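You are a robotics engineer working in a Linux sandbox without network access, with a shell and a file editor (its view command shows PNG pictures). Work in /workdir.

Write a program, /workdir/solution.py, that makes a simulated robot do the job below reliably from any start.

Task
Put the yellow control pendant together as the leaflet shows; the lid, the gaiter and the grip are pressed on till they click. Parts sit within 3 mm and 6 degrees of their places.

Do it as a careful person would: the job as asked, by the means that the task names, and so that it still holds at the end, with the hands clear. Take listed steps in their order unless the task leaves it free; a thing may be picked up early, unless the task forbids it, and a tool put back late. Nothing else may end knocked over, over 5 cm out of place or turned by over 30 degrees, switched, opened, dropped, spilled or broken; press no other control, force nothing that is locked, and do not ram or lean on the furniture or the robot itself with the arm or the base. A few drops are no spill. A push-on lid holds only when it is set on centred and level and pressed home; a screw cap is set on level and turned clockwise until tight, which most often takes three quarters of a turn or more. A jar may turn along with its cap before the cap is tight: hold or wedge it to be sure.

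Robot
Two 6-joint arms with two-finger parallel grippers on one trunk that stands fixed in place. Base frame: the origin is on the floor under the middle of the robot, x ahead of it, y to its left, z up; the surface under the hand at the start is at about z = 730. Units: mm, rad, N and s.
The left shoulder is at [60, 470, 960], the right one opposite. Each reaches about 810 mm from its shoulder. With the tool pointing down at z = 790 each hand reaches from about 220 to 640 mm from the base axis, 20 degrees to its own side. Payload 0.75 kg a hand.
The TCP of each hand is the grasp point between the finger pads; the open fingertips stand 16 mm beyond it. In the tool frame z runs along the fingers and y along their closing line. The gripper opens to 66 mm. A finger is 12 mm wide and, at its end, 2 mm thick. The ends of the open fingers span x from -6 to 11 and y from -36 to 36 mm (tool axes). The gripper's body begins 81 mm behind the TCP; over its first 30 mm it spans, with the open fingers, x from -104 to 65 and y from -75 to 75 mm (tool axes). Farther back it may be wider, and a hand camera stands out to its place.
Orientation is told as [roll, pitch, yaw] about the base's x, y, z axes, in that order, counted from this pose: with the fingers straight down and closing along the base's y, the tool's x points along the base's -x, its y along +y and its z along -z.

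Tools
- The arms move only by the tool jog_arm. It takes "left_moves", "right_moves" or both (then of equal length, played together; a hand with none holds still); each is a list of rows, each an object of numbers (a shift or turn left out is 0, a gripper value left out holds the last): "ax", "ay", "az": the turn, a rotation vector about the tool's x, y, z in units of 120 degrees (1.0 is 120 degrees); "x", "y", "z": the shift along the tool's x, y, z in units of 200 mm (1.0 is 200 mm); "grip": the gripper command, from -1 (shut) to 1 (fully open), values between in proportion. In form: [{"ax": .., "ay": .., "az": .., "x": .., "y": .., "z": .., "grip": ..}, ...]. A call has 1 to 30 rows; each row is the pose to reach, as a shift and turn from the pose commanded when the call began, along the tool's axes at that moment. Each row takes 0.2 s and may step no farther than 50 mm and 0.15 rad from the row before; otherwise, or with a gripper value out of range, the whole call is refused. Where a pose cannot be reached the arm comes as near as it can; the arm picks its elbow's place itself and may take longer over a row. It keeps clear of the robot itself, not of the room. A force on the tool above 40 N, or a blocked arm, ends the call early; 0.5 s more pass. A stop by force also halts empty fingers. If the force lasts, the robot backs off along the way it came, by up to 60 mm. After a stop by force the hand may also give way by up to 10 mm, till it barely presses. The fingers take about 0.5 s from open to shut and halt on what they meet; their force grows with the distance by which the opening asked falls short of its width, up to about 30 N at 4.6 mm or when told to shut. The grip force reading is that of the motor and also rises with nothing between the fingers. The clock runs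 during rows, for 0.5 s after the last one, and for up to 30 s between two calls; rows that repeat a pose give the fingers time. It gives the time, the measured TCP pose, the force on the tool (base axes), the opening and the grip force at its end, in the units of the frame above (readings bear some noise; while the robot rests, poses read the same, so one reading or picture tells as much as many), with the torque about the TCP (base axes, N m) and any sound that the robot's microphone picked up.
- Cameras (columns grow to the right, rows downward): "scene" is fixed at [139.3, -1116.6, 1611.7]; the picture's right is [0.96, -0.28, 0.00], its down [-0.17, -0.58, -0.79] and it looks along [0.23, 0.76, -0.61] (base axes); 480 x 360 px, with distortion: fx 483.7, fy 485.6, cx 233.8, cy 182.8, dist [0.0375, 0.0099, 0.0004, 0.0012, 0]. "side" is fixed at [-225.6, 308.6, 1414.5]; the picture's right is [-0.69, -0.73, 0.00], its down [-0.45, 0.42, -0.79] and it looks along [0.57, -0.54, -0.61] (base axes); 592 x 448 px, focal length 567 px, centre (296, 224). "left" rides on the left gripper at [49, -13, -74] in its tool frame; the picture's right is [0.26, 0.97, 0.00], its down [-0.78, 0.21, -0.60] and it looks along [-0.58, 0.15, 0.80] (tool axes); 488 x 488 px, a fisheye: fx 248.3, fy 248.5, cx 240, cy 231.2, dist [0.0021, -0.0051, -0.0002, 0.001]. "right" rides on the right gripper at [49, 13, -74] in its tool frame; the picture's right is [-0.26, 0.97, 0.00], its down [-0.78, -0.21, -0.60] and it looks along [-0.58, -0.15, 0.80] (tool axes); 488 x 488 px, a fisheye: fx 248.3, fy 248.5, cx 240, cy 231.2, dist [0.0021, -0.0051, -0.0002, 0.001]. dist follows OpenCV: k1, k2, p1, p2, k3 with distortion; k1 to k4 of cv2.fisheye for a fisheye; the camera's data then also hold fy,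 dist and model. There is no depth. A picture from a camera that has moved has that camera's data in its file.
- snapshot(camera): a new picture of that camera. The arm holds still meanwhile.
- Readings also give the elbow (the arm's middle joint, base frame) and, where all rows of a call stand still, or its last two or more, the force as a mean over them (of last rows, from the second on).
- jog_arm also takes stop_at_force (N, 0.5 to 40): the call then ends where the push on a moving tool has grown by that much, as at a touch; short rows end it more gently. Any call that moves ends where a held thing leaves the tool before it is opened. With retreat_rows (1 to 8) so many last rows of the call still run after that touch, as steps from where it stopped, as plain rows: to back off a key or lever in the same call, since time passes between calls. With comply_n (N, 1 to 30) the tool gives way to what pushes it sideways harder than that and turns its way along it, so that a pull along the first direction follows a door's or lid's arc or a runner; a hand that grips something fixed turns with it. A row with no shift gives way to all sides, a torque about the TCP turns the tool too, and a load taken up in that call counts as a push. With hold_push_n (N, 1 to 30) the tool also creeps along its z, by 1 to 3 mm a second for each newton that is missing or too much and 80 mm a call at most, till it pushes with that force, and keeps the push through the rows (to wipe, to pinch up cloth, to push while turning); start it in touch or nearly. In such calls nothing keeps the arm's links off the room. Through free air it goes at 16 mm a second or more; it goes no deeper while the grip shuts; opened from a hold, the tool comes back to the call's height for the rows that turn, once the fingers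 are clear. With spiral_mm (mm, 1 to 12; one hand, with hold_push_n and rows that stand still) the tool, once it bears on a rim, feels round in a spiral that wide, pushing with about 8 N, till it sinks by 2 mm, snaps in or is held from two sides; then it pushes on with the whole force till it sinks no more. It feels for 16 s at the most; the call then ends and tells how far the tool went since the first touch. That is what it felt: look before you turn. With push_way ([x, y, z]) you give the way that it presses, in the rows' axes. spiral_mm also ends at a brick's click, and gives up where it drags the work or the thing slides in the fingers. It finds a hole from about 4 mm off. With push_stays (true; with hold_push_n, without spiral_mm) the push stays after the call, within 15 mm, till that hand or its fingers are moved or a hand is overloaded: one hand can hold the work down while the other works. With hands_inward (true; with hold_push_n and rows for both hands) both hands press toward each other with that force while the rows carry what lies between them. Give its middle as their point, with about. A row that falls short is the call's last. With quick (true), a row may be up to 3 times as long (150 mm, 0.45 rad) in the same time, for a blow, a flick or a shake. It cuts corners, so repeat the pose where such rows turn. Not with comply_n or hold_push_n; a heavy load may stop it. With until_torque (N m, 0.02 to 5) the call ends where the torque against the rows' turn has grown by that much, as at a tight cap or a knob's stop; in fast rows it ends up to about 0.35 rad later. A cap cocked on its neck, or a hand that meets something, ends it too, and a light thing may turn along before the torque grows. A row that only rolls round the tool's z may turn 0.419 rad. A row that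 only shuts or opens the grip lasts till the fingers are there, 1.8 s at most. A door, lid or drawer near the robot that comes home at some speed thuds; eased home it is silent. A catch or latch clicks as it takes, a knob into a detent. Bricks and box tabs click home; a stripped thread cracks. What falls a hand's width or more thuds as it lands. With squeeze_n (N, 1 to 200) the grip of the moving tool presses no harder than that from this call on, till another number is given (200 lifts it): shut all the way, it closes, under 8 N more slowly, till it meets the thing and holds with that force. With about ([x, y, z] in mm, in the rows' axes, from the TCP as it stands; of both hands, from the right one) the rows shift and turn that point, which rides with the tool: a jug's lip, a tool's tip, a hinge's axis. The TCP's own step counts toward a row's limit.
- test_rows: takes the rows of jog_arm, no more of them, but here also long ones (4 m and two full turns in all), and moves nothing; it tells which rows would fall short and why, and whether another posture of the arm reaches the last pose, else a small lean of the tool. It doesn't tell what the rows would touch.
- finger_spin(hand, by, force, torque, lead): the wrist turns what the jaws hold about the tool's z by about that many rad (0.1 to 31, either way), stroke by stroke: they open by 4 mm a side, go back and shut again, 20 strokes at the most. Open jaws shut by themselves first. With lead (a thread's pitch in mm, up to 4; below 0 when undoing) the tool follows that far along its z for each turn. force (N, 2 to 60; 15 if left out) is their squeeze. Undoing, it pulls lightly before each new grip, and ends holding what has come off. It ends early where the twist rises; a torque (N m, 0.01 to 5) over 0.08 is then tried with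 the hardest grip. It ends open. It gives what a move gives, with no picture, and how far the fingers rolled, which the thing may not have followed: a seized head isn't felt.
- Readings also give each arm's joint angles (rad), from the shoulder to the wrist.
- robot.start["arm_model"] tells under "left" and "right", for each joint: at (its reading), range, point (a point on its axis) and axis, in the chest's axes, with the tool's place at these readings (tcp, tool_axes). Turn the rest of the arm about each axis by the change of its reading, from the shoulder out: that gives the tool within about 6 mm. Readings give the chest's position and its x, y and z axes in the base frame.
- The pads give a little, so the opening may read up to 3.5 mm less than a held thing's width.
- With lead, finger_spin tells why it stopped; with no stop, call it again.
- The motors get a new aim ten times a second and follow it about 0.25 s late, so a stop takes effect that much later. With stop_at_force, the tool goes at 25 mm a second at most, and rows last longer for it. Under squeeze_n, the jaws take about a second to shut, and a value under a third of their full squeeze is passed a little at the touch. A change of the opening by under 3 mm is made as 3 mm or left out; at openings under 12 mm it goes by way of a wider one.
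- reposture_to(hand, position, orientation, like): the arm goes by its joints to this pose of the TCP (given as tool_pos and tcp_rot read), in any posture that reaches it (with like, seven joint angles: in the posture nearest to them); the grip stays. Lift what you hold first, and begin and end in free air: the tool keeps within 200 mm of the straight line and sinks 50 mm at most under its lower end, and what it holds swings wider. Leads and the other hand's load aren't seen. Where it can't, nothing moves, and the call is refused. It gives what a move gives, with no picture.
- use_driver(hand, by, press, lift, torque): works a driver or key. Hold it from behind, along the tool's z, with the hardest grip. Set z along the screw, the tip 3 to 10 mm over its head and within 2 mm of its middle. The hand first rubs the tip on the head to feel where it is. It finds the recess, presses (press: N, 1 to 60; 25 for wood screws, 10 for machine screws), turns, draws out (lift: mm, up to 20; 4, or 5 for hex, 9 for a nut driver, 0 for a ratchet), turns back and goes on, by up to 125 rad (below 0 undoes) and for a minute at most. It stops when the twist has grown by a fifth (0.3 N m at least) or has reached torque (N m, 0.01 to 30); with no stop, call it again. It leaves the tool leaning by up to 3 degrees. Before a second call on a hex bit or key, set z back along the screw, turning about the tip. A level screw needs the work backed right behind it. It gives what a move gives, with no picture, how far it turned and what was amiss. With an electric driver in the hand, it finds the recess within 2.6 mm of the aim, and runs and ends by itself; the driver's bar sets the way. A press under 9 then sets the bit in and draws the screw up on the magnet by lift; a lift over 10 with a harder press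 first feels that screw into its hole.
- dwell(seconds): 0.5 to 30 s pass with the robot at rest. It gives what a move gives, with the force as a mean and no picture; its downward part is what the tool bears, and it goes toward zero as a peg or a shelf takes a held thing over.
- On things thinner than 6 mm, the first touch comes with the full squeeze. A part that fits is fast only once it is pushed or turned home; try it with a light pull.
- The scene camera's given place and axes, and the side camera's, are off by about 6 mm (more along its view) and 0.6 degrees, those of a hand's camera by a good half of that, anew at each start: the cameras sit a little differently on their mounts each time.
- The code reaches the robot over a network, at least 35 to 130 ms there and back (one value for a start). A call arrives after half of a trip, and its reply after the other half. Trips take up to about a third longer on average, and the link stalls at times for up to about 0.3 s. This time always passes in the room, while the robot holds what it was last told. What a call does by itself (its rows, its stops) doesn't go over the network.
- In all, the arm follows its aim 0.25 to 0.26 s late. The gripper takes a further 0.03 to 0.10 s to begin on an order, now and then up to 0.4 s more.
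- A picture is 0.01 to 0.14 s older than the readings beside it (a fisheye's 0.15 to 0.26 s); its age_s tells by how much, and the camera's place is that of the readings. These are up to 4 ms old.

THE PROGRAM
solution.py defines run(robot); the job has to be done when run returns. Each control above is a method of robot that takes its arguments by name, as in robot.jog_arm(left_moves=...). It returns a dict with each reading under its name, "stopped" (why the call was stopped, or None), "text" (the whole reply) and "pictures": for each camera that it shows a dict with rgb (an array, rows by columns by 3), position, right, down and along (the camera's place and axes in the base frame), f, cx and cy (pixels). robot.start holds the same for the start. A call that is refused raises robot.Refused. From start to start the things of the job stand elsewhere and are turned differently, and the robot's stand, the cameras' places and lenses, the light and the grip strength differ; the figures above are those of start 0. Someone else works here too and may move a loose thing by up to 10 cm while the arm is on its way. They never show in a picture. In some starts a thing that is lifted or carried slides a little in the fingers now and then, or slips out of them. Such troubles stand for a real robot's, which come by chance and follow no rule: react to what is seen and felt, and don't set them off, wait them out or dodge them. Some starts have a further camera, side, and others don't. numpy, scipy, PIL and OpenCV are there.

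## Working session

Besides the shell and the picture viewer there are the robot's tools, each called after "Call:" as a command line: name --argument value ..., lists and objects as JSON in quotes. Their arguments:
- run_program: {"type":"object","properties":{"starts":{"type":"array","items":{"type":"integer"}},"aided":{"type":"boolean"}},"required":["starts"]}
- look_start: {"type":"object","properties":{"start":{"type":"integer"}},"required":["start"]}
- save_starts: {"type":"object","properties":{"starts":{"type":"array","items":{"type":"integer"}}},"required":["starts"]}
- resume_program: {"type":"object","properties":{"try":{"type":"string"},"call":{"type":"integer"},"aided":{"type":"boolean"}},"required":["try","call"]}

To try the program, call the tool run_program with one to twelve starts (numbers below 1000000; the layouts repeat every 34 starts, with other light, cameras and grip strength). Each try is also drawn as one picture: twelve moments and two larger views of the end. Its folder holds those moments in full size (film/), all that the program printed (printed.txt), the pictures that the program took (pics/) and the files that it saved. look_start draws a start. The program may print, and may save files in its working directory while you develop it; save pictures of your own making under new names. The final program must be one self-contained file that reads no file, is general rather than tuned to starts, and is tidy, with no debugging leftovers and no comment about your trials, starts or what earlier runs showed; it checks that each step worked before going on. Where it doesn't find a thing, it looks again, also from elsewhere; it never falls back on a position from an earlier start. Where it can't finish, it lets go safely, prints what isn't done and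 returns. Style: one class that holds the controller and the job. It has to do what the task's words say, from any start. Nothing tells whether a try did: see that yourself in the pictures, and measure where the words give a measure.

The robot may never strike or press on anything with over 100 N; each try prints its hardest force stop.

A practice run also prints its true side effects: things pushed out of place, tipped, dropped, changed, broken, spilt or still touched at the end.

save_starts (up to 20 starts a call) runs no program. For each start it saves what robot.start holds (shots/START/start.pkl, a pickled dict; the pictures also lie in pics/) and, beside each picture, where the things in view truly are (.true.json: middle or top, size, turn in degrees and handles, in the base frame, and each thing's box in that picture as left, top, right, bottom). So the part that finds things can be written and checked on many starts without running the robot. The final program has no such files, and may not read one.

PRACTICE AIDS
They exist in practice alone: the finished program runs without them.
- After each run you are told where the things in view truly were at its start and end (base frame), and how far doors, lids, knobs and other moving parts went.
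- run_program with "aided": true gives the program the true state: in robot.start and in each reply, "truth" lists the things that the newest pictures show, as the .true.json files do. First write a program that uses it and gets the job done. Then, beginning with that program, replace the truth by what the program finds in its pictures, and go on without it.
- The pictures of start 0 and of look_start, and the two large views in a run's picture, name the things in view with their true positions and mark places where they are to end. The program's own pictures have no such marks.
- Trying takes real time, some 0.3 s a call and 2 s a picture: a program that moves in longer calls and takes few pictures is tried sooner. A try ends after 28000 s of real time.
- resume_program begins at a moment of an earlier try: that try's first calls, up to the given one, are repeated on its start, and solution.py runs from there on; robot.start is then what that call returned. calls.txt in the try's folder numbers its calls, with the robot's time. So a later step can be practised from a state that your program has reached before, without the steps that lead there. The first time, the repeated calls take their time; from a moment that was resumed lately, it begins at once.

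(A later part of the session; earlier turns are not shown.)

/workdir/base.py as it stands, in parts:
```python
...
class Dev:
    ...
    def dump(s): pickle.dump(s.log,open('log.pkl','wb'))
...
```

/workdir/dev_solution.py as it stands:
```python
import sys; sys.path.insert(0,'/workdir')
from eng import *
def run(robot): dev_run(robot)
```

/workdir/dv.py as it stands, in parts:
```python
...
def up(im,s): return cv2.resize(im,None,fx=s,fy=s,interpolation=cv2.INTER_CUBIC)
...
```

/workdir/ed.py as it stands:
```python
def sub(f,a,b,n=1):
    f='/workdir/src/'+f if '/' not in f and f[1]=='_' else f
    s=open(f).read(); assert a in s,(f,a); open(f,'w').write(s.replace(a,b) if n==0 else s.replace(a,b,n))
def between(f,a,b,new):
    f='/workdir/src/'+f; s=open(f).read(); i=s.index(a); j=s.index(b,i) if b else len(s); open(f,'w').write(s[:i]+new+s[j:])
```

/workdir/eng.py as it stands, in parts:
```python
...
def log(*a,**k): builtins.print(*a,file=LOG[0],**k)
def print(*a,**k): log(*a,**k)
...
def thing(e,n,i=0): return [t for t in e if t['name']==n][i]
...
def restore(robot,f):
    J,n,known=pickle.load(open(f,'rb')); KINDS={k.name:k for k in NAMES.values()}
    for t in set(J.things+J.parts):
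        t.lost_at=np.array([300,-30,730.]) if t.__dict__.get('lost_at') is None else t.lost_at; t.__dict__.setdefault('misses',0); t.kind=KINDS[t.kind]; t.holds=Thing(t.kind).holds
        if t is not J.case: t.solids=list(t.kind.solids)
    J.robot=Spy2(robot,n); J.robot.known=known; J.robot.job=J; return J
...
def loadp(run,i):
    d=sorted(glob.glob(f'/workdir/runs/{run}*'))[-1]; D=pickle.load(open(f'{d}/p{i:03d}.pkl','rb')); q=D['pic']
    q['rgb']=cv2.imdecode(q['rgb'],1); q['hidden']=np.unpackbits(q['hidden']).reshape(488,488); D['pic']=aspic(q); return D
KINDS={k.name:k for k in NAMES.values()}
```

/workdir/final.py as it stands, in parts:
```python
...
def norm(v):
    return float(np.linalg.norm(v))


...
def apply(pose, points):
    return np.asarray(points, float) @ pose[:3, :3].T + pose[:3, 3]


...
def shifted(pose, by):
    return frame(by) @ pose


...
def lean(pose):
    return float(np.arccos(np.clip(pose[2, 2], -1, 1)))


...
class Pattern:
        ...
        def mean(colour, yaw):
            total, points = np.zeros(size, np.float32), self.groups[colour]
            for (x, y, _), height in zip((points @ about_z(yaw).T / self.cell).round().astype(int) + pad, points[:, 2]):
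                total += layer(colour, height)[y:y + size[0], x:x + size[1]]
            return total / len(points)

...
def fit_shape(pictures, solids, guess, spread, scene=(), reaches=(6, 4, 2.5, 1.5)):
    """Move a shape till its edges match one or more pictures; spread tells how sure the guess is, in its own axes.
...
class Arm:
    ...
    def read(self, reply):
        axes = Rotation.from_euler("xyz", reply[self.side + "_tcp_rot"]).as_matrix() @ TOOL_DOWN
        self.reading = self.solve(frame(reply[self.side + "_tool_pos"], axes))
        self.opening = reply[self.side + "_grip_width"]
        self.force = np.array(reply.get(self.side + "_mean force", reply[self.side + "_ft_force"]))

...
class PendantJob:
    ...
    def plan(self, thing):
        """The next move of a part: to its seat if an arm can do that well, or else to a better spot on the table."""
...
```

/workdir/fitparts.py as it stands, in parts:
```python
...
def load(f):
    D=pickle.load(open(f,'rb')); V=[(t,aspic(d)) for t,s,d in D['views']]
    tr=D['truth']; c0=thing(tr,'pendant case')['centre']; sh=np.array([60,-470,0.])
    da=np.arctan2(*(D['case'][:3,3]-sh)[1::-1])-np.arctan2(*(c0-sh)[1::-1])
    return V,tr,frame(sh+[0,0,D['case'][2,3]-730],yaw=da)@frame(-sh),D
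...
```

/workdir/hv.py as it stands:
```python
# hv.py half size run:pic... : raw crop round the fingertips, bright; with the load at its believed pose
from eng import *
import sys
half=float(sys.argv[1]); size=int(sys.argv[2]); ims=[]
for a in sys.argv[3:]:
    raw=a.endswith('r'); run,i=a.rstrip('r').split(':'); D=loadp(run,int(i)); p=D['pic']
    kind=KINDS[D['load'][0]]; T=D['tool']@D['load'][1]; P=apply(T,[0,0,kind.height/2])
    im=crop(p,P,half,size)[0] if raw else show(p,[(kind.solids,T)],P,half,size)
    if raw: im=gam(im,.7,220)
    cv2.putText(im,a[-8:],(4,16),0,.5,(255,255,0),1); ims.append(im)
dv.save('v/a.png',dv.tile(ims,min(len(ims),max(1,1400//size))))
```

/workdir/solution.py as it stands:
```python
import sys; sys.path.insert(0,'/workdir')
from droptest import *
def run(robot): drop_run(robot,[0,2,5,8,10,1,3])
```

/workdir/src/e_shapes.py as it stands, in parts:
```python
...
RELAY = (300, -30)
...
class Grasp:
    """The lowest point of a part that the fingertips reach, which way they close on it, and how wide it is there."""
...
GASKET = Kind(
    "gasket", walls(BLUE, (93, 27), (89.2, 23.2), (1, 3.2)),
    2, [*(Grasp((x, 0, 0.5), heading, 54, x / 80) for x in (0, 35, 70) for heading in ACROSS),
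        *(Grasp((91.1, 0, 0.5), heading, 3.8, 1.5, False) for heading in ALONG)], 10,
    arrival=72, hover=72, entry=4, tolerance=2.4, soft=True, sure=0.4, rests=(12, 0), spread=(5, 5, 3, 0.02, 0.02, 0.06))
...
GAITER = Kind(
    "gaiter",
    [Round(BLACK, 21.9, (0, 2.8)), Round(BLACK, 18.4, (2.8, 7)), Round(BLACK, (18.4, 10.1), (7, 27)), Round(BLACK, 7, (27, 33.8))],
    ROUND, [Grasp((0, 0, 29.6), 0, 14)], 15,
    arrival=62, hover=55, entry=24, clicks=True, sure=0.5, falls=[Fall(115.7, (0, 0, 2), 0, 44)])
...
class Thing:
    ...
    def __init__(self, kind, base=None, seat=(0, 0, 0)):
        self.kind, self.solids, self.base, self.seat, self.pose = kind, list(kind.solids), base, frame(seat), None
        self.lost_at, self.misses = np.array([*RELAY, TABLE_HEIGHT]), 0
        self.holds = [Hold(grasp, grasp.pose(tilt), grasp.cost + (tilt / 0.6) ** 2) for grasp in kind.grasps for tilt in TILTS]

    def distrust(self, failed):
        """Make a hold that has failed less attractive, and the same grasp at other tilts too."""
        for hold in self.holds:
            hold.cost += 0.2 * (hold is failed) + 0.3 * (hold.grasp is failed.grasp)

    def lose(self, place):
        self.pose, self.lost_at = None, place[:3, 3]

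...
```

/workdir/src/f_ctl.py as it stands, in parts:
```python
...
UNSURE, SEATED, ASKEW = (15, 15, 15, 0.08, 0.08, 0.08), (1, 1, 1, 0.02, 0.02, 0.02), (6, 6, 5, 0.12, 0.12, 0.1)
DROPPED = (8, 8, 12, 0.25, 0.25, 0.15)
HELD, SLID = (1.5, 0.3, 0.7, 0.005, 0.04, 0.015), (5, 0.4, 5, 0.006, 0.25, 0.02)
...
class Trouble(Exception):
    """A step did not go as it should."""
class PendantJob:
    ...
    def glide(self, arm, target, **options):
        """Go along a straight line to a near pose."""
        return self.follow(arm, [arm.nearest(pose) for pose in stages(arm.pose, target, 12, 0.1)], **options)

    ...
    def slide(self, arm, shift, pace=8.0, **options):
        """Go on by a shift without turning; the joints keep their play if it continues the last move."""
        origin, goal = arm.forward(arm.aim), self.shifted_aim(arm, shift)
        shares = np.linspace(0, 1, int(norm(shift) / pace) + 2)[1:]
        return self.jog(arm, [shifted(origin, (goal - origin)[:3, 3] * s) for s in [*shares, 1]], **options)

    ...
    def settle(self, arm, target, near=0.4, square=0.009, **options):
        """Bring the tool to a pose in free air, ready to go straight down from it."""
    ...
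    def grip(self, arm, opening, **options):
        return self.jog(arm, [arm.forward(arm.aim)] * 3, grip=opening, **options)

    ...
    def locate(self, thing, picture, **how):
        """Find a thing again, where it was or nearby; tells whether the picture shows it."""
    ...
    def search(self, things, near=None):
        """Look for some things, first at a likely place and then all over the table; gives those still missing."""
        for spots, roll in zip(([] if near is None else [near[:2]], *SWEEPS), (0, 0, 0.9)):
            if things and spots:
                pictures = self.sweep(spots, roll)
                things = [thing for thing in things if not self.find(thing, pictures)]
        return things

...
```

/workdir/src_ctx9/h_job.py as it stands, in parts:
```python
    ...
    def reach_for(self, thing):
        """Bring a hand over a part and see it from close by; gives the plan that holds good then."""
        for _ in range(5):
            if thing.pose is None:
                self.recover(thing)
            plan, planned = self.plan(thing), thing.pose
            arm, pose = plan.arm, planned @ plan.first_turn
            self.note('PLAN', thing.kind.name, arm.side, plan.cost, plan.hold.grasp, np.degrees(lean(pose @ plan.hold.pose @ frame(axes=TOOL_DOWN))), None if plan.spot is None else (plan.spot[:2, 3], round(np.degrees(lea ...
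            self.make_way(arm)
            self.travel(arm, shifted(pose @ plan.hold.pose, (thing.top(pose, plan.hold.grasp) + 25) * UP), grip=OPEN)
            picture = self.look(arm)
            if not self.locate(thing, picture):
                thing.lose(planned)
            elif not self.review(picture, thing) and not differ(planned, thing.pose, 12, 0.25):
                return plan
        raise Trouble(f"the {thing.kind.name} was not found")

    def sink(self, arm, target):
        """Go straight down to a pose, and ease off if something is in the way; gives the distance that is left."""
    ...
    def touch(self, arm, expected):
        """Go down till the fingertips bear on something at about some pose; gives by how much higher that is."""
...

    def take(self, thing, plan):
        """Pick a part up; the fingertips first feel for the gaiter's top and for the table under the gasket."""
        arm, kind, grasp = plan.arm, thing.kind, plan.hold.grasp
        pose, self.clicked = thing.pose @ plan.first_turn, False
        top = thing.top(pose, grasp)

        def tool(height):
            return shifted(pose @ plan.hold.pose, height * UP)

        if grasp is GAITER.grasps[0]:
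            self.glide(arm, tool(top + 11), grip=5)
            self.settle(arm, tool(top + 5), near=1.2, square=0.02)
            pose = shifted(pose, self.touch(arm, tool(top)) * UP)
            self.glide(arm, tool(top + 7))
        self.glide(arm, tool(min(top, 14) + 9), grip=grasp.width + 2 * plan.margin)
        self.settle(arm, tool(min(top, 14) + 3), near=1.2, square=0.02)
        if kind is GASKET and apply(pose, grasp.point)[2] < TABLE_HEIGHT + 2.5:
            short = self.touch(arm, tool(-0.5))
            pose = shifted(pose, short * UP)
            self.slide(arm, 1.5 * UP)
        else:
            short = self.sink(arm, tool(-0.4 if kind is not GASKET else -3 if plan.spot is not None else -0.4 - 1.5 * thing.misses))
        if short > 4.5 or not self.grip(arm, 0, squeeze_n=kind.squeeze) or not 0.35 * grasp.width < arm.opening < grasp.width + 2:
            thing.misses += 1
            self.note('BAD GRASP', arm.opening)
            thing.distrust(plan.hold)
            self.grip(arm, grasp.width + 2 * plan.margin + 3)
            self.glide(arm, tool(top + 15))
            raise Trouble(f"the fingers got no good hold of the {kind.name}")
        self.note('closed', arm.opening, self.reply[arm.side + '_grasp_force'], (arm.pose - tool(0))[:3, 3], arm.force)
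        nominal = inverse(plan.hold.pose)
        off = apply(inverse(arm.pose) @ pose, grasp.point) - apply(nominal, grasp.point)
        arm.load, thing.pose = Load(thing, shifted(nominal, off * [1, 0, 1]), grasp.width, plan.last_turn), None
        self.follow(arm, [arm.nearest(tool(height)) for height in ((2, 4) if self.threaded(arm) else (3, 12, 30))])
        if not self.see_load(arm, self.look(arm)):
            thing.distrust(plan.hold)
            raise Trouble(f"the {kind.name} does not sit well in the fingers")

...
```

```bash
cd /workdir && cat > t27.py <<'E'
from eng import *
import sys
rows=[]
for d in sorted(glob.glob('runs/03[1357]_*')):
    L=open(d+'/log.txt').read().splitlines(); pic=None; seen=set()
    for l in L:
        if l.startswith('   pic'): pic=int(l.split()[1])
        if 'PLAN' in l: name=re.search(r'PLAN (.*) (left|right)',l); want=True
        if '] locate' in l and 'case' not in l and pic not in seen and 'name' in dir() and name.group(1) in l:
            seen.add(pic); D=loadp(d[5:],pic); p=D['pic']; k=KINDS[name.group(1)]
            if k in (BOARD,GASKET) or D['load']: continue
            Ts=[T for n,T in D['things'] if n==k.name and T is not None]
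            if not Ts: continue
            T=min(Ts,key=lambda T:norm(T[:2,3]-D['tool'][:2,3]))
            if lean(T)>.1 or T[2,3]>733: continue
            T,_,_=fit_shape(p,k.solids,T,ON_TABLE,reaches=FAR)
            T2,ag,inf=fit_shape(p,k.solids,T,(5,5,4,.01,.01,.1),reaches=NEAR)
            if ag<.75: continue
            sh=np.array([60,470 if D['side']=='left' else -470])
            rows.append((d[5:],D['side'],k.name,norm(apply(D['tool'],[0,0,-200])[:2]-sh),T2[2,3]-730,np.sqrt(np.linalg.inv(inf)[2,2])))
pickle.dump(rows,open('zoff.pkl','wb'))
E
python t27.py; python - <<'E'
import pickle,numpy as np
R=pickle.load(open('/workdir/zoff.pkl','rb'))
for side in ('right','left'):
  for k in sorted({r[2] for r in R}):
    X=np.array([r[3:] for r in R if r[2]==k and r[1]==side])
    if len(X)<2: continue
    print(side,k,len(X),'sd %.1f'%X[:,2].mean(),' '.join('%d:%.1f±%.1f(%d)'%(lo,X[m,1].mean(),X[m,1].std(),m.sum()) for lo,hi in((200,350),(350,420),(420,470),(470,520),(520,620)) for m in [(X[:,0]>=lo)&(X[:,0]<hi)] if m.any()))
E
```

```text
right collar 5 sd 0.3 350:0.8±0.0(1) 420:1.0±0.0(2) 470:1.2±1.1(2)
right damper ring 44 sd 1.1 200:1.2±0.8(10) 350:1.5±0.6(6) 420:0.5±1.2(5) 470:0.1±1.3(11) 520:-0.7±1.1(12)
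right gaiter 25 sd 0.5 200:2.3±1.0(7) 350:3.2±0.4(3) 420:0.8±1.1(5) 470:0.2±0.5(3) 520:-0.1±0.3(7)
right grip 13 sd 0.5 200:1.8±0.2(4) 350:1.1±0.4(3) 470:0.6±0.0(1) 520:-0.5±1.4(5)
right lid 18 sd 0.1 470:2.0±0.0(1) 520:0.7±0.8(17)
right slot grommet 41 sd 1.0 200:0.9±0.8(13) 350:0.6±0.8(8) 420:0.1±1.1(9) 470:-0.1±0.7(3) 520:-0.2±0.4(8)
left lid 3 sd 0.2 200:2.4±0.0(1) 420:5.5±1.8(2)
```

```bash
cd /workdir && python hv.py 30 330 037_start127:67r 037_start127:67 031_start109:85r 031_start109:85
```

```text
(no output)
```

View /workdir/v/a.png

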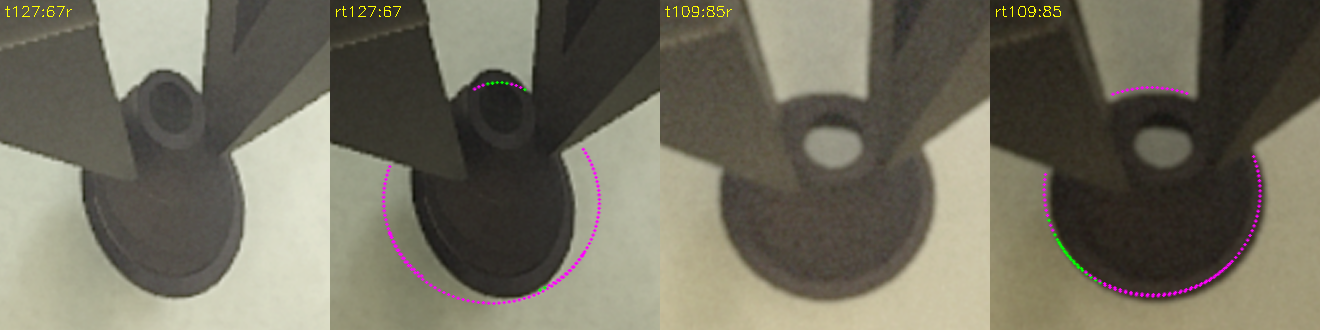

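```bash
cd /workdir && python - <<'E'
from ed import *
between('h_job.py','    def take(self, thing, plan):','        self.note(\'closed\'','''    def take(self, thing, plan):
        """Pick a part up; for a gasket that lies flat, the fingertips first feel for the table."""
        arm, kind, grasp = plan.arm, thing.kind, plan.hold.grasp
        pose, self.clicked = thing.pose @ plan.first_turn, False
        top = thing.top(pose, grasp)

        def tool(height):
            return shifted(pose @ plan.hold.pose, height * UP)

        self.glide(arm, tool(min(top, 14) + 9), grip=grasp.width + 2 * plan.margin)
        self.settle(arm, tool(min(top, 14) + 3), near=1.2, square=0.02)
        if kind is GASKET and apply(pose, grasp.point)[2] < TABLE_HEIGHT + 6:
            short = self.touch(arm, tool(-0.5))
            pose = shifted(pose, short * UP)
            self.slide(arm, 1.5 * UP)
        else:
            short = self.sink(arm, tool(-3 if kind is GASKET and plan.spot is not None else -0.4 - thing.deeper))
        if short > 4.5 or not self.grip(arm, 0, squeeze_n=kind.squeeze) or not 0.35 * grasp.width < arm.opening < grasp.width + 2:
            self.note('BAD GRASP', arm.opening)
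            thing.distrust(plan.hold, missed=arm.opening < 0.35 * grasp.width)
            self.grip(arm, grasp.width + 2 * plan.margin + 3)
            self.glide(arm, tool(top + 15))
            raise Trouble(f"the fingers got no good hold of the {kind.name}")
''')
sub('h_job.py',"            if not self.locate(thing, picture):\n                thing.lose(planned)","            if not self.locate(thing, picture, spread=tuple(np.maximum(thing.kind.spread, CLOSE_UP))):\n                thing.lose(planned)")
sub('f_ctl.py',"DROPPED = (8, 8, 12, 0.25, 0.25, 0.15)","DROPPED, CLOSE_UP = (8, 8, 12, 0.25, 0.25, 0.15), (4, 4, 3, 0, 0, 0)")
sub('e_shapes.py',"self.lost_at, self.misses = np.array([*RELAY, TABLE_HEIGHT]), 0","self.lost_at, self.deeper = np.array([*RELAY, TABLE_HEIGHT]), 0.0")
between('e_shapes.py',"    def distrust(self, failed):","        for hold in self.holds:",'''    def distrust(self, failed, missed=False):
        """Make a failed hold less attractive; grip deeper after a miss, and a gaiter that was caught by its cone higher up."""
        self.deeper += 1.5 if missed else -1.5 * (self.kind is GAITER)
''')
sub('e_shapes.py',"Grasp((0, 0, 29.6), 0, 14)","Grasp((0, 0, 30.3), 0, 14)")
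sub('h_job.py',"        thing.distrust(plan.hold)\n        raise Trouble(f\"the {kind.name} does not go into its seat\")","        thing.distrust(plan.hold)\n        raise Trouble(f\"the {kind.name} does not go into its seat\")")
E
sed -i "s/t.__dict__.setdefault('misses',0)/t.__dict__.setdefault('deeper',0.)/" eng.py
for s in 124 125 126 127; do echo "## $s"; ./lg.sh 037_start$s 0 10 | grep -E "=====|DROPPED|suspect|examine|STATE|RESULT|TROUBLE|PLAN.*array|BAD|SLIP" | sed -E 's/\(0, 0, [0-9.]+\), //; s/array//; s/TRUE.*//' | cut -c1-110; done
```

```text
## 124
===== 0 slot grommet cpu 23
[120.4] DROPPED [287.5 -97.4 786.3]
[123.8] suspect slot grommet 0.9 0.9 err [-166. 183. -29.] yaw -18 tilt 0/0
[139.5] examine slot grommet 0.9 err [-166. 183. -29.] yaw -19 tilt 0/0
[139.5] STATE slot grommet 0.0 [295.8 -112.8 730.0] err [-166. 183. -29.] yaw -19 tilt 0/0
[139.5] RESULT ok slot grommet 0
===== 2 damper ring cpu 30
[172.4] DROPPED [413.7 -125.8 794.9]
[177.6] suspect damper ring 0.8 0.8 err [-97. -75. 18.] yaw 3 tilt 2/0
[192.4] examine damper ring 0.7 err [-97. -75. 16.] yaw 3 tilt 1/0
[192.4] STATE damper ring 1.4 [415.1 -127.9 746.3] err [-97. -75. 16.] yaw 3 tilt 1/0
[227.8] STATE damper ring 0 [274.6 -13.5 730. ] err [-237. 39. -0.] yaw 3 tilt 0/0
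[227.8] RESULT ok damper ring 1
===== 5 keypad cpu 37
[262.3] DROPPED [239.5 -73.4 783.9]
[266.1] suspect keypad 0.6 0.4 err [-90. -55. -3.] yaw -80 tilt 102/0
[275.0] examine keypad 0.3 err [-90. -56. -3.] yaw -79 tilt 102/0
[275.0] suspect keypad 0.5 0.1 err [-132. -194. 43.] yaw 41 tilt 21/0
[285.0] examine keypad 0.1 err [-132. -195. 6.] yaw 42 tilt 88/0
[311.4] suspect keypad 0.6 0.3 err [-90. -57. 2.] yaw -80 tilt 106/0
[328.2] examine keypad 0.2 err [-88. -55. -0.] yaw -80 tilt 0/0
[328.2] suspect keypad 0.6 0.2 err [91. 320. 62.] yaw -41 tilt 60/0
[349.2] examine keypad 0.0 err [47. 358. -0.] yaw -57 tilt 0/0
[349.2] suspect keypad 0.6 0.2 err [146. 337. 33.] yaw -49 tilt 60/0
[379.6] suspect keypad 0.8 0.1 err [89. 314. 41.] yaw -45 tilt 3/0
[407.1] examine keypad 0.1 err [39. 360. -0.] yaw -51 tilt 0/0
[407.1] suspect keypad 0.8 0.1 err [255. 291. 47.] yaw -45 tilt 11/0
[424.1] examine keypad 0.2 err [204. 362. -2.] yaw -48 tilt 85/0
[424.1] TROUBLE the keypad was not found 
===== 8 gaiter cpu 79
[470.6] BAD GRASP 16.8
[473.2] TROUBLE (setup) the fingers got no good hold of the gaiter
===== 10 grip cpu 81
[497.2] DROPPED [287.5 -157.4 781.8]
[526.5] suspect grip 0.9 0.8 err [62. 219. -1.] yaw -6 tilt 90/0
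[548.2] examine grip 0.8 err [61. 219. -1.] yaw 5 tilt 90/0
[548.2] STATE grip 90.0 [358.7 -13.5 741.9] err [61. 219. -1.] yaw 5 tilt 90/0
[548.2] TROUBLE the fallen grip is out of reach 
===== 1 slot grommet cpu 100
[584.0] DROPPED [430.9 -141.0 823.6]
[587.3] suspect slot grommet 0.9 0.7 err [-121. 94. 18.] yaw 9 tilt 94/0
[602.1] examine slot grommet 0.7 err [-120. 93. 19.] yaw -80 tilt 89/0
[602.1] STATE slot grommet 89.2 [422.5 -142.3 757.8] err [-120. 93. 19.] yaw -80 tilt 89/0
[602.1] TROUBLE the fallen slot grommet is out of reach 
===== 3 damper ring cpu 111
[639.0] DROPPED [311.5 142.5 782.7]
[646.8] suspect damper ring 0.9 0.8 err [-228. 179. -0.] yaw 3 tilt 0/0
[663.7] examine damper ring 0.8 err [-228. 179. -1.] yaw 3 tilt 0/0
[663.7] STATE damper ring 0.0 [284.1 125.6 729.5] err [-228. 179. -1.] yaw 3 tilt 0/0
[663.7] RESULT ok damper ring 0
## 125
===== 0 slot grommet cpu 22
[131.6] DROPPED [397.2 -96.9 837.8]
[135.2] suspect slot grommet 0.9 0.7 err [-8. -0. 8.] yaw 1 tilt 5/90
[150.5] examine slot grommet 0.8 err [-5. 1. 1.] yaw -39 tilt 88/90
[150.5] STATE slot grommet 88.9 [414.2 -101.8 754.2] err [-5. 1. 1.] yaw -39 tilt 88/90
[150.5] PLAN slot grommet right 2.5 1.5, width=24 24.9 (([261.5, -108.5]), 18)
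[194.4] suspect slot grommet 0.9 0.9 err [-5. -2. -0.] yaw 1 tilt 0/180
[211.0] examine slot grommet 0.9 err [-5. -2. 0.] yaw -1 tilt 0/180
[211.0] STATE slot grommet 0.0 [260.0 -98.5 730.5] err [-5. -2. 0.] yaw -1 tilt 0/180
[211.0] RESULT ok slot grommet 1
===== 2 damper ring cpu 36
[244.9] DROPPED [321.5 131.4 779.0]
[255.5] suspect damper ring 0.9 0.8 err [-8. 0. -0.] yaw -2 tilt 0/0
[272.3] examine damper ring 0.9 err [-8. -1. 1.] yaw -2 tilt 0/0
[272.3] STATE damper ring 0.0 [316.9 132.5 731.1] err [-8. -1. 1.] yaw -2 tilt 0/0
[272.3] RESULT ok damper ring 0
===== 5 keypad cpu 42
[300.9] DROPPED [390.1 -114.7 797.8 ]
[303.8] suspect keypad 0.7 0.5 err [-7. -0. 2.] yaw -1 tilt 6/30
[319.6] examine keypad 0.6 err [-6. 0. 1.] yaw 0 tilt 30/30
[319.6] STATE keypad 30.9 [387.9 -114.1 771.2] err [-6. 0. 1.] yaw 0 tilt 30/30
[366.7] STATE keypad 8.5e-07 [322.6 -11.9 730. ] err [-7. -2. -27.] yaw -0 tilt 0/3
[366.7] RESULT ok keypad 1
===== 8 gaiter cpu 50
[399.3] BAD GRASP 17.6
[402.4] TROUBLE (setup) the fingers got no good hold of the gaiter
===== 10 grip cpu 52
[430.0] DROPPED [396.0 -25.6 812.5 ]
[433.6] suspect grip 0.8 0.7 err [-10. -0. 3.] yaw 7 tilt 6/17
[448.9] examine grip 0.7 err [-7. 1. -0.] yaw -7 tilt 13/17
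[448.9] STATE grip 13.5 [395.4 -21.0 751.5] err [-7. 1. -0.] yaw -7 tilt 13/17
[469.3] BAD GRASP 34.3
[472.4] TROUBLE the fingers got no good hold of the grip 
[472.4] STATE grip 13.5 [395.6 -21.3 751.7] err [-7. 0. -0.] yaw 7 tilt 13/17
[497.0] BAD GRASP 30.0
[500.7] TROUBLE the fingers got no good hold of the grip 
[500.7] STATE grip 13.4 [395.6 -21.8 751.6] err [-6. 1. -0.] yaw 4 tilt 13/17
[517.4] BAD GRASP 40.2
[520.5] TROUBLE the fingers got no good hold of the grip 
[520.5] STATE grip 13.4 [394.8 -22.5 751.7] err [-7. 0. -0.] yaw -1 tilt 13/12
[537.4] BAD GRASP 31.6
[540.4] TROUBLE the fingers got no good hold of the grip 
[540.4] STATE grip 13.4 [394.8 -22.5 752. ] err [-7. 1. 0.] yaw -2 tilt 13/10
[563.3] BAD GRASP 30.4
[566.4] TROUBLE the fingers got no good hold of the grip 
===== 1 slot grommet cpu 68
[600.2] DROPPED [333.5 47.4 773.2]
[608.8] suspect slot grommet 0.9 0.9 err [-9. 2. 0.] yaw -65 tilt 90/90
[625.9] examine slot grommet 0.9 err [-8. -1. 2.] yaw 24 tilt 89/90
[625.9] STATE slot grommet 90.0 [375.6 85.3 738.8] err [-8. -1. 2.] yaw 24 tilt 89/90
[625.9] PLAN slot grommet left 3.6 1.5, width=24 47.0 (([321.5, 47.4]), 18)
[670.6] suspect slot grommet 0.9 0.8 err [-7. 0. -0.] yaw -0 tilt 0/0
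[686.3] examine slot grommet 0.9 err [-6. -1. -0.] yaw 1 tilt 0/0
[686.3] STATE slot grommet 0.0 [323.7 47.4 729.7] err [-6. -1. -0.] yaw 1 tilt 0/0
[686.3] RESULT ok slot grommet 1
===== 3 damper ring cpu 81
[711.3] DROPPED [309.5 -120.5 782.8]
[716.8] suspect damper ring 0.9 0.8 err [-5. -1. 1.] yaw 3 tilt 90/90
[725.4] examine damper ring 0.9 err [-5. -1. 1.] yaw 1 tilt 89/90
[725.4] STATE damper ring 90.0 [237.4 -129.7 738.4] err [-5. -1. 1.] yaw 1 tilt 89/90
[725.4] TROUBLE the fallen damper ring is out of reach 
## 126
===== 0 slot grommet cpu 26
[154.3] DROPPED [353.9 -94.5 774.6 ]
[158.4] suspect slot grommet 0.9 0.9 err [2. 1. 0.] yaw -82 tilt 89/90
[174.5] examine slot grommet 0.9 err [1. 1. 1.] yaw 66 tilt 89/90
[174.5] STATE slot grommet 90.0 [382.7 -47.3 738.4] err [1. 1. 1.] yaw 66 tilt 89/90
[174.5] PLAN slot grommet right 2.2 1.5, width=24 41.0 (([341.9, -70.5]), 18)
[218.9] suspect slot grommet 0.9 0.8 err [5. -2. -22.] yaw 3 tilt 0/160
[235.2] examine slot grommet 0.9 err [5. -1. -22.] yaw 2 tilt 0/160
[235.2] STATE slot grommet 0.0 [342.5 -70.8 730.6] err [5. -1. -22.] yaw 2 tilt 0/160
[235.2] RESULT ok slot grommet 1
===== 2 damper ring cpu 40
[264.2] DROPPED [329.9 -166.5 776.2]
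[268.2] suspect damper ring 0.9 0.7 err [-227. 83. 2.] yaw -0 tilt 90/0
[283.3] examine damper ring 0.8 err [-227. 84. 3.] yaw -6 tilt 89/0
[283.3] STATE damper ring 90.0 [297.6 -209.5 738.8 ] err [-227. 84. 3.] yaw -6 tilt 89/0
[283.3] PLAN damper ring right 1.7 0, width=16 36.0 (([329.9, 13.4]), 18)
[325.4] suspect damper ring 0.9 0.9 err [-191. 307. -0.] yaw 1 tilt 0/0
[344.1] examine damper ring 0.9 err [-193. 304. 0.] yaw 2 tilt 0/0
[344.1] STATE damper ring 0.0 [336.1 13.9 730.3] err [-193. 304. 0.] yaw 2 tilt 0/0
[344.1] RESULT ok damper ring 1
===== 5 keypad cpu 51
[373.4] DROPPED [413.9 25.4 776.8]
[392.5] suspect keypad 0.7 0.7 err [-20. 21. -0.] yaw -65 tilt 0/0
[408.7] examine keypad 0.6 err [-20. 23. -0.] yaw -65 tilt 0/0
[408.7] STATE keypad 0.0 [392.2 23.5 730.0] err [-20. 23. -0.] yaw -65 tilt 0/0
[408.7] RESULT ok keypad 0
===== 8 gaiter cpu 59
[446.6] BAD GRASP 17.1
[449.2] TROUBLE (setup) the fingers got no good hold of the gaiter
===== 10 grip cpu 60
[486.9] DROPPED [353.9 -190.5 774.0]
[495.6] suspect grip 0.9 0.9 err [-265. -6. 0.] yaw 6 tilt 0/0
[511.2] examine grip 0.9 err [-266. -6. 2.] yaw 7 tilt 0/0
[511.2] STATE grip 0.0 [344.1 -183.2 731.8] err [-266. -6. 2.] yaw 7 tilt 0/0
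[511.2] RESULT ok grip 0
===== 1 slot grommet cpu 67
[559.1] DROPPED [526.9 -183.4 816.0]
[575.4] examine slot grommet 0.7 err [186. -126. -2.] yaw -10 tilt 36/160
[575.4] STATE slot grommet 36.1 [522.9 -191.2 751.6] err [186. -126. -2.] yaw -10 tilt 36/160
[575.4] TROUBLE the slot grommet is out of reach 
===== 3 damper ring cpu 73
[618.2] DROPPED [389.9 -202.5 788.9]
[622.1] suspect damper ring 0.9 0.8 err [-114. 89. 2.] yaw 2 tilt 89/0
[637.7] examine damper ring 0.8 err [-114. 89. 3.] yaw -5 tilt 89/0
[637.7] STATE damper ring 90.0 [415.4 -206.3 739.1] err [-114. 89. 3.] yaw -5 tilt 89/0
[637.7] PLAN damper ring right 1.7 0, width=16 36.0 (([329.9, -118.5]), 18)
[683.2] suspect damper ring 0.9 0.9 err [-198. 170. -0.] yaw 1 tilt 0/0
[698.6] examine damper ring 0.9 err [-198. 170. 1.] yaw 1 tilt 0/0
[698.6] STATE damper ring 0.0 [330.5 -120.3 731.5] err [-198. 170. 1.] yaw 1 tilt 0/0
[698.6] RESULT ok damper ring 1
## 127
===== 0 slot grommet cpu 24
[126.0] DROPPED [301.4 -103.6 797.8]
[129.4] suspect slot grommet 0.9 0.9 err [0. -0. 0.] yaw -9 tilt 90/90
[145.0] examine slot grommet 0.9 err [-0. 1. 1.] yaw 38 tilt 89/90
[145.0] STATE slot grommet 90.0 [318.4 -113.3 737.9] err [-0. 1. 1.] yaw 38 tilt 89/90
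[145.0] PLAN slot grommet right 0.9 1.5, width=24 10.0 (([301.4, -67.6]), 90)
[179.7] suspect slot grommet 0.9 0.9 err [1. -0. 0.] yaw -9 tilt 90/90
[195.2] examine slot grommet 0.9 err [-0. 1. 1.] yaw 34 tilt 89/90
[195.2] STATE slot grommet 90.0 [302.0 -67.4 737.9] err [-0. 1. 1.] yaw 34 tilt 89/90
[195.2] PLAN slot grommet right 1.8 1.5, width=24 41.0 (([313.4, -67.6]), 18)
[233.3] suspect slot grommet 0.9 0.8 err [1. -0. -0.] yaw 2 tilt 0/0
[249.4] examine slot grommet 0.9 err [-1. 0. 0.] yaw 0 tilt 0/0
[249.4] STATE slot grommet 0.0 [313.4 -67.8 730.6] err [-1. 0. 0.] yaw 0 tilt 0/0
[249.4] RESULT ok slot grommet 2
===== 2 damper ring cpu 44
[280.4] DROPPED [289.4 184.3 779.2]
[290.6] suspect damper ring 0.9 0.5 err [-1. -2. 1.] yaw -6 tilt 90/90
[299.7] examine damper ring 0.8 err [-1. -2. 1.] yaw 2 tilt 89/90
[299.7] STATE damper ring 90.0 [245.7 140.0 738.1] err [-1. -2. 1.] yaw 2 tilt 89/90
[299.7] PLAN damper ring left 2.1 0, width=16 36.0 (([373.4, 40.3]), 18)
[340.7] suspect damper ring 0.9 0.9 err [-1. 0. -0.] yaw 7 tilt 0/180
[359.5] examine damper ring 0.9 err [0. 0. -1.] yaw 7 tilt 0/180
[359.5] STATE damper ring 0.0 [379.0 40.3 729.5] err [0. 0. -1.] yaw 7 tilt 0/180
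[359.5] RESULT ok damper ring 1
===== 5 keypad cpu 54
[394.3] DROPPED [325.4 -139.6 792.7]
[402.9] suspect keypad 0.6 0.5 err [0. -1. 3.] yaw -2 tilt 9/103
[419.1] examine keypad 0.3 err [-0. 1. -1.] yaw 1 tilt 102/103
[419.1] STATE keypad 102.6 [340.4 -149.4 743.1] err [-0. 1. -1.] yaw 1 tilt 102/103
[419.1] PLAN keypad right 2.3 0, width=40 36.0 (([361.4, -91.6]), 31)
[464.5] suspect keypad 0.8 0.8 err [-0. -0. -0.] yaw 1 tilt 0/0
[481.0] examine keypad 0.7 err [-2. 0. 0.] yaw 1 tilt 0/0
[481.0] STATE keypad 0.0 [360.4 -89.9 730.5] err [-2. 0. 0.] yaw 1 tilt 0/0
[481.0] RESULT ok keypad 1
===== 8 gaiter cpu 70
[513.5] TROUBLE (setup) the gaiter does not sit well in the fingers
===== 10 grip cpu 71
[551.1] DROPPED [301.4 196.3 788.3]
[611.9] TROUBLE the grip was not found 
===== 1 slot grommet cpu 89
[651.7] DROPPED [325.4 -151.6 786.6]
[655.1] suspect slot grommet 0.9 0.9 err [1. 1. -0.] yaw -0 tilt 0/180
[671.3] examine slot grommet 0.8 err [-0. 0. -0.] yaw -1 tilt 0/180
[671.3] STATE slot grommet 0.0 [379.8 -117.6 729.8] err [-0. 0. -0.] yaw -1 tilt 0/180
[671.3] RESULT ok slot grommet 0
===== 3 damper ring cpu 95
[702.4] DROPPED [480.7 -102.5 803.1]
[707.0] suspect damper ring 0.7 0.8 err [78. -136. 22.] yaw 7 tilt 3/180
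[721.2] examine damper ring 0.6 err [80. -134. 14.] yaw 7 tilt 4/180
[721.2] STATE damper ring 4.7 [459.5 -93.8 744.1] err [80. -134. 14.] yaw 7 tilt 4/180
[769.0] STATE damper ring 0 [289.0 -102.3 730. ] err [-1. -0. -26.] yaw 3 tilt 0/177
[769.0] RESULT ok damper ring 1
```

```bash
cd /workdir && cp dev_solution.py solution.py && python -c "import eng"
```

```text
(no output)
```

Call:
run_program --starts '[128,129,130,131,132,133]' --aided true

```text
start 128: the program ran to its end; ended at 1066 s after 612 calls; force stops 0; side effects: none; picture: runs/038_start128/film.png
truly, at the start (base frame, mm): pendant case middle [520.0, -110.0, 754.0], turned -90.0 degrees; slot grommet middle [631.0, -176.0, 739.0], turned -96.0 degrees; damper ring middle [395.0, -114.0, 736.0], turned -113.0 degrees; slot grommet middle [531.0, -270.0, 739.0], turned -90.0 degrees; damper ring middle [434.0, -93.0, 736.0], turned 51.0 degrees; joystick board middle [494.0, 154.0, 779.0], turned -81.0 degrees; rubber keypad middle [587.0, -276.0, 744.0], turned 107.0 degrees; lid gasket middle [577.0, 167.0, 744.0], turned -81.0 degrees; clamp collar middle [507.0, -385.0, 734.0], turned 57.0 degrees; pendant lid middle [362.0, 86.0, 738.0], turned -79.0 degrees; stick gaiter middle [595.0, -349.0, 747.0], turned -167.0 degrees; stick grip middle [364.0, -308.0, 743.0], turned -103.0 degrees; wooden board rest middle [539.0, 161.0, 736.0], turned -81.0 degrees
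truly, at the end (base frame, mm): pendant case middle [520.0, -110.0, 754.0], turned -90.0 degrees; slot grommet middle [520.0, -200.0, 765.0], turned -89.0 degrees; damper ring middle [520.0, -172.0, 752.0], turned -37.0 degrees; slot grommet middle [519.0, -20.0, 765.0], turned -90.0 degrees; damper ring middle [520.0, -48.0, 752.0], turned -7.0 degrees; joystick board middle [520.0, -110.0, 795.0], turned -90.0 degrees; rubber keypad middle [520.0, -85.0, 774.0], turned 90.0 degrees; lid gasket middle [520.0, -110.0, 776.0], turned 90.0 degrees; clamp collar middle [520.0, -144.0, 791.0], turned -33.0 degrees; pendant lid middle [520.0, -110.0, 779.0], turned -90.0 degrees; stick gaiter middle [520.0, -145.0, 800.0], turned -64.0 degrees; stick grip middle [520.0, -145.0, 832.0], turned 164.0 degrees; wooden board rest middle [538.0, 161.0, 736.0], turned -81.0 degrees
The pendant is put together. cpu 81

start 129: the program ran to its end; ended at 1029 s after 577 calls; force stops 0; side effects: none; picture: runs/038_start129/film.png
truly, at the start (base frame, mm): pendant case middle [501.0, -96.0, 754.0], turned -93.0 degrees; slot grommet middle [464.0, -340.0, 739.0], turned -68.0 degrees; damper ring middle [452.0, -277.0, 736.0], turned 1.0 degrees; slot grommet middle [444.0, -398.0, 739.0], turned 141.0 degrees; damper ring middle [535.0, -237.0, 736.0], turned 68.0 degrees; joystick board middle [466.0, 127.0, 779.0], turned 104.0 degrees; rubber keypad middle [597.0, -293.0, 744.0], turned 139.0 degrees; lid gasket middle [555.0, 150.0, 744.0], turned -85.0 degrees; clamp collar middle [391.0, -160.0, 734.0], turned 57.0 degrees; pendant lid middle [351.0, 99.0, 738.0], turned -99.0 degrees; stick gaiter middle [625.0, -208.0, 747.0], turned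 35.0 degrees; stick grip middle [339.0, -289.0, 743.0], turned 80.0 degrees; wooden board rest middle [517.0, 146.0, 736.0], turned -85.0 degrees
truly, at the end (base frame, mm): pendant case middle [501.0, -96.0, 754.0], turned -93.0 degrees; slot grommet middle [496.0, -186.0, 765.0], turned 87.0 degrees; damper ring middle [497.0, -158.0, 752.0], turned 96.0 degrees; slot grommet middle [505.0, -6.0, 765.0], turned -93.0 degrees; damper ring middle [504.0, -34.0, 752.0], turned -14.0 degrees; joystick board middle [501.0, -96.0, 795.0], turned -93.0 degrees; rubber keypad middle [502.0, -71.0, 774.0], turned -93.0 degrees; lid gasket middle [501.0, -96.0, 776.0], turned -93.0 degrees; clamp collar middle [498.0, -131.0, 791.0], turned -12.0 degrees; pendant lid middle [501.0, -96.0, 779.0], turned -93.0 degrees; stick gaiter middle [499.0, -131.0, 800.0], turned 139.0 degrees; stick grip middle [499.0, -131.0, 832.0], turned -14.0 degrees; wooden board rest middle [515.0, 147.0, 736.0], turned -85.0 degrees
The pendant is put together. cpu 75

start 130: the program ran to its end; ended at 1052 s after 605 calls; force stops 0; side effects: none; picture: runs/038_start130/film.png
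truly, at the start (base frame, mm): pendant case middle [370.0, -210.0, 754.0], turned -90.0 degrees; slot grommet middle [289.0, -158.0, 739.0], turned 173.0 degrees; damper ring middle [271.0, -541.0, 736.0], turned -173.0 degrees; slot grommet middle [286.0, -211.0, 739.0], turned 93.0 degrees; damper ring middle [378.0, -434.0, 736.0], turned 173.0 degrees; joystick board middle [338.0, 10.0, 779.0], turned 106.0 degrees; rubber keypad middle [449.0, -390.0, 744.0], turned 128.0 degrees; lid gasket middle [437.0, 47.0, 744.0], turned -83.0 degrees; clamp collar middle [215.0, -227.0, 734.0], turned -44.0 degrees; pendant lid middle [227.0, 16.0, 738.0], turned -102.0 degrees; stick gaiter middle [288.0, -403.0, 747.0], turned -95.0 degrees; stick grip middle [288.0, -275.0, 743.0], turned -69.0 degrees; wooden board rest middle [399.0, 42.0, 736.0], turned -83.0 degrees; pendant leaflet middle [633.0, -165.0, 863.0], turned -84.0 degrees
truly, at the end (base frame, mm): pendant case middle [370.0, -210.0, 754.0], turned -90.0 degrees; slot grommet middle [370.0, -300.0, 765.0], turned 90.0 degrees; damper ring middle [370.0, -148.0, 752.0], turned 143.0 degrees; slot grommet middle [370.0, -120.0, 765.0], turned 90.0 degrees; damper ring middle [370.0, -272.0, 752.0], turned 157.0 degrees; joystick board middle [370.0, -210.0, 795.0], turned -90.0 degrees; rubber keypad middle [370.0, -186.0, 774.0], turned -90.0 degrees; lid gasket middle [370.0, -210.0, 776.0], turned 90.0 degrees; clamp collar middle [370.0, -246.0, 791.0], turned 117.0 degrees; pendant lid middle [370.0, -210.0, 779.0], turned -90.0 degrees; stick gaiter middle [370.0, -245.0, 800.0], turned 158.0 degrees; stick grip middle [370.0, -245.0, 832.0], turned 43.0 degrees; wooden board rest middle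 [399.0, 42.0, 736.0], turned -83.0 degrees; pendant leaflet middle [633.0, -165.0, 863.0], turned -84.0 degrees
[566.6] the keypad is not seen in its seat
The pendant is put together. cpu 83

start 131: the program ran to its end; ended at 1275 s after 705 calls; force stops 1, the hardest at 41 N; side effects: none; picture: runs/038_start131/film.png
truly, at the start (base frame, mm): pendant case middle [416.0, -117.0, 754.0], turned -93.0 degrees; slot grommet middle [538.0, -161.0, 739.0], turned 79.0 degrees; damper ring middle [398.0, -321.0, 736.0], turned 143.0 degrees; slot grommet middle [283.0, -286.0, 739.0], turned -167.0 degrees; damper ring middle [531.0, -384.0, 736.0], turned -9.0 degrees; joystick board middle [444.0, 233.0, 777.0], turned 121.0 degrees; rubber keypad middle [360.0, -397.0, 744.0], turned 14.0 degrees; lid gasket middle [520.0, 156.0, 744.0], turned -97.0 degrees; clamp collar middle [254.0, -197.0, 734.0], turned 134.0 degrees; pendant lid middle [298.0, -9.0, 738.0], turned -81.0 degrees; stick gaiter middle [474.0, -271.0, 747.0], turned 5.0 degrees; stick grip middle [446.0, -352.0, 743.0], turned 42.0 degrees; wooden board rest middle [481.0, 162.0, 736.0], turned -97.0 degrees; pendant leaflet middle [684.0, -131.0, 863.0], turned -90.0 degrees
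truly, at the end (base frame, mm): pendant case middle [416.0, -117.0, 754.0], turned -93.0 degrees; slot grommet middle [420.0, -27.0, 765.0], turned 87.0 degrees; damper ring middle [413.0, -179.0, 752.0], turned -142.0 degrees; slot grommet middle [412.0, -207.0, 765.0], turned -92.0 degrees; damper ring middle [419.0, -55.0, 752.0], turned -121.0 degrees; joystick board middle [416.0, -117.0, 795.0], turned -93.0 degrees; rubber keypad middle [418.0, -92.0, 774.0], turned -92.0 degrees; lid gasket middle [416.0, -117.0, 776.0], turned -92.0 degrees; clamp collar middle [414.0, -151.0, 791.0], turned 87.0 degrees; pendant lid middle [416.0, -117.0, 779.0], turned -92.0 degrees; stick gaiter middle [415.0, -152.0, 800.0], turned 6.0 degrees; stick grip middle [415.0, -152.0, 832.0], turned -67.0 degrees; wooden board rest middle [480.0, 163.0, 736.0], turned -97.0 degrees; pendant leaflet middle [684.0, -131.0, 863.0], turned -90.0 degrees
The pendant is put together. cpu 83

start 132: the program ran to its end; ended at 1321 s after 725 calls; force stops 0; side effects: none; picture: runs/038_start132/film.png
truly, at the start (base frame, mm): pendant case middle [420.0, -160.0, 754.0], turned -90.0 degrees; slot grommet middle [533.0, -188.0, 739.0], turned -102.0 degrees; damper ring middle [331.0, -75.0, 736.0], turned 32.0 degrees; slot grommet middle [252.0, -331.0, 739.0], turned 1.0 degrees; damper ring middle [310.0, -144.0, 736.0], turned 156.0 degrees; joystick board middle [373.0, 147.0, 778.0], turned 90.0 degrees; rubber keypad middle [465.0, -340.0, 744.0], turned 97.0 degrees; lid gasket middle [448.0, 70.0, 744.0], turned -102.0 degrees; clamp collar middle [280.0, -249.0, 734.0], turned -30.0 degrees; pendant lid middle [238.0, 62.0, 738.0],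 turned -84.0 degrees; stick gaiter middle [400.0, -394.0, 747.0], turned -81.0 degrees; stick grip middle [282.0, -430.0, 743.0], turned 66.0 degrees; wooden board rest middle [411.0, 78.0, 736.0], turned -102.0 degrees; pendant leaflet middle [694.0, -105.0, 863.0], turned -98.0 degrees
truly, at the end (base frame, mm): pendant case middle [420.0, -160.0, 754.0], turned -90.0 degrees; slot grommet middle [420.0, -250.0, 765.0], turned -90.0 degrees; damper ring middle [421.0, -222.0, 752.0], turned 92.0 degrees; slot grommet middle [420.0, -70.0, 765.0], turned 90.0 degrees; damper ring middle [420.0, -98.0, 752.0], turned 53.0 degrees; joystick board middle [420.0, -160.0, 795.0], turned -90.0 degrees; rubber keypad middle [420.0, -136.0, 774.0], turned -90.0 degrees; lid gasket middle [420.0, -160.0, 776.0], turned 90.0 degrees; clamp collar middle [420.0, -196.0, 791.0], turned 31.0 degrees; pendant lid middle [420.0, -160.0, 779.0], turned -90.0 degrees; stick gaiter middle [420.0, -195.0, 800.0], turned -75.0 degrees; stick grip middle [420.0, -195.0, 832.0], turned -109.0 degrees; wooden board rest middle [411.0, 78.0, 736.0], turned -102.0 degrees; pendant leaflet middle [694.0, -105.0, 863.0], turned -98.0 degrees
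[714.6] the gasket has slid too far in the fingers
[811.1] the gasket slipped out of the fingers
[854.7] the fingers got no good hold of the gasket
The pendant is put together. cpu 124

start 133: the program ran to its end; ended at 1017 s after 586 calls; force stops 0; side effects: none; picture: runs/038_start133/film.png
truly, at the start (base frame, mm): pendant case middle [447.0, -97.0, 754.0], turned -91.0 degrees; slot grommet middle [321.0, -154.0, 739.0], turned -179.0 degrees; damper ring middle [365.0, -363.0, 736.0], turned 56.0 degrees; slot grommet middle [492.0, -258.0, 739.0], turned -160.0 degrees; damper ring middle [280.0, -85.0, 736.0], turned -78.0 degrees; joystick board middle [593.0, 215.0, 767.0], turned -92.0 degrees; rubber keypad middle [496.0, -447.0, 744.0], turned 97.0 degrees; lid gasket middle [518.0, 150.0, 744.0], turned -98.0 degrees; clamp collar middle [326.0, -268.0, 734.0], turned 134.0 degrees; pendant lid middle [300.0, 146.0, 738.0], turned 98.0 degrees; stick gaiter middle [431.0, -329.0, 747.0], turned -22.0 degrees; stick grip middle [567.0, -92.0, 743.0], turned 103.0 degrees; wooden board rest middle [481.0, 155.0, 736.0], turned -98.0 degrees
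truly, at the end (base frame, mm): pendant case middle [447.0, -97.0, 754.0], turned -91.0 degrees; slot grommet middle [448.0, -7.0, 765.0], turned -91.0 degrees; damper ring middle [446.0, -159.0, 752.0], turned 21.0 degrees; slot grommet middle [445.0, -187.0, 765.0], turned 89.0 degrees; damper ring middle [448.0, -35.0, 752.0], turned 10.0 degrees; joystick board middle [447.0, -97.0, 795.0], turned -91.0 degrees; rubber keypad middle [447.0, -71.0, 774.0], turned -91.0 degrees; lid gasket middle [447.0, -97.0, 776.0], turned 89.0 degrees; clamp collar middle [447.0, -132.0, 791.0], turned 106.0 degrees; pendant lid middle [447.0, -97.0, 779.0], turned -91.0 degrees; stick gaiter middle [446.0, -132.0, 800.0], turned 48.0 degrees; stick grip middle [446.0, -132.0, 832.0], turned -27.0 degrees; wooden board rest middle [479.0, 156.0, 736.0], turned -98.0 degrees
truly, parts that move: stapler arm turns from 0 (shut) to 9 (open) degrees: -0 at the start, -0 to -0 on the way, -0 at the end
The pendant is put together. cpu 83
```

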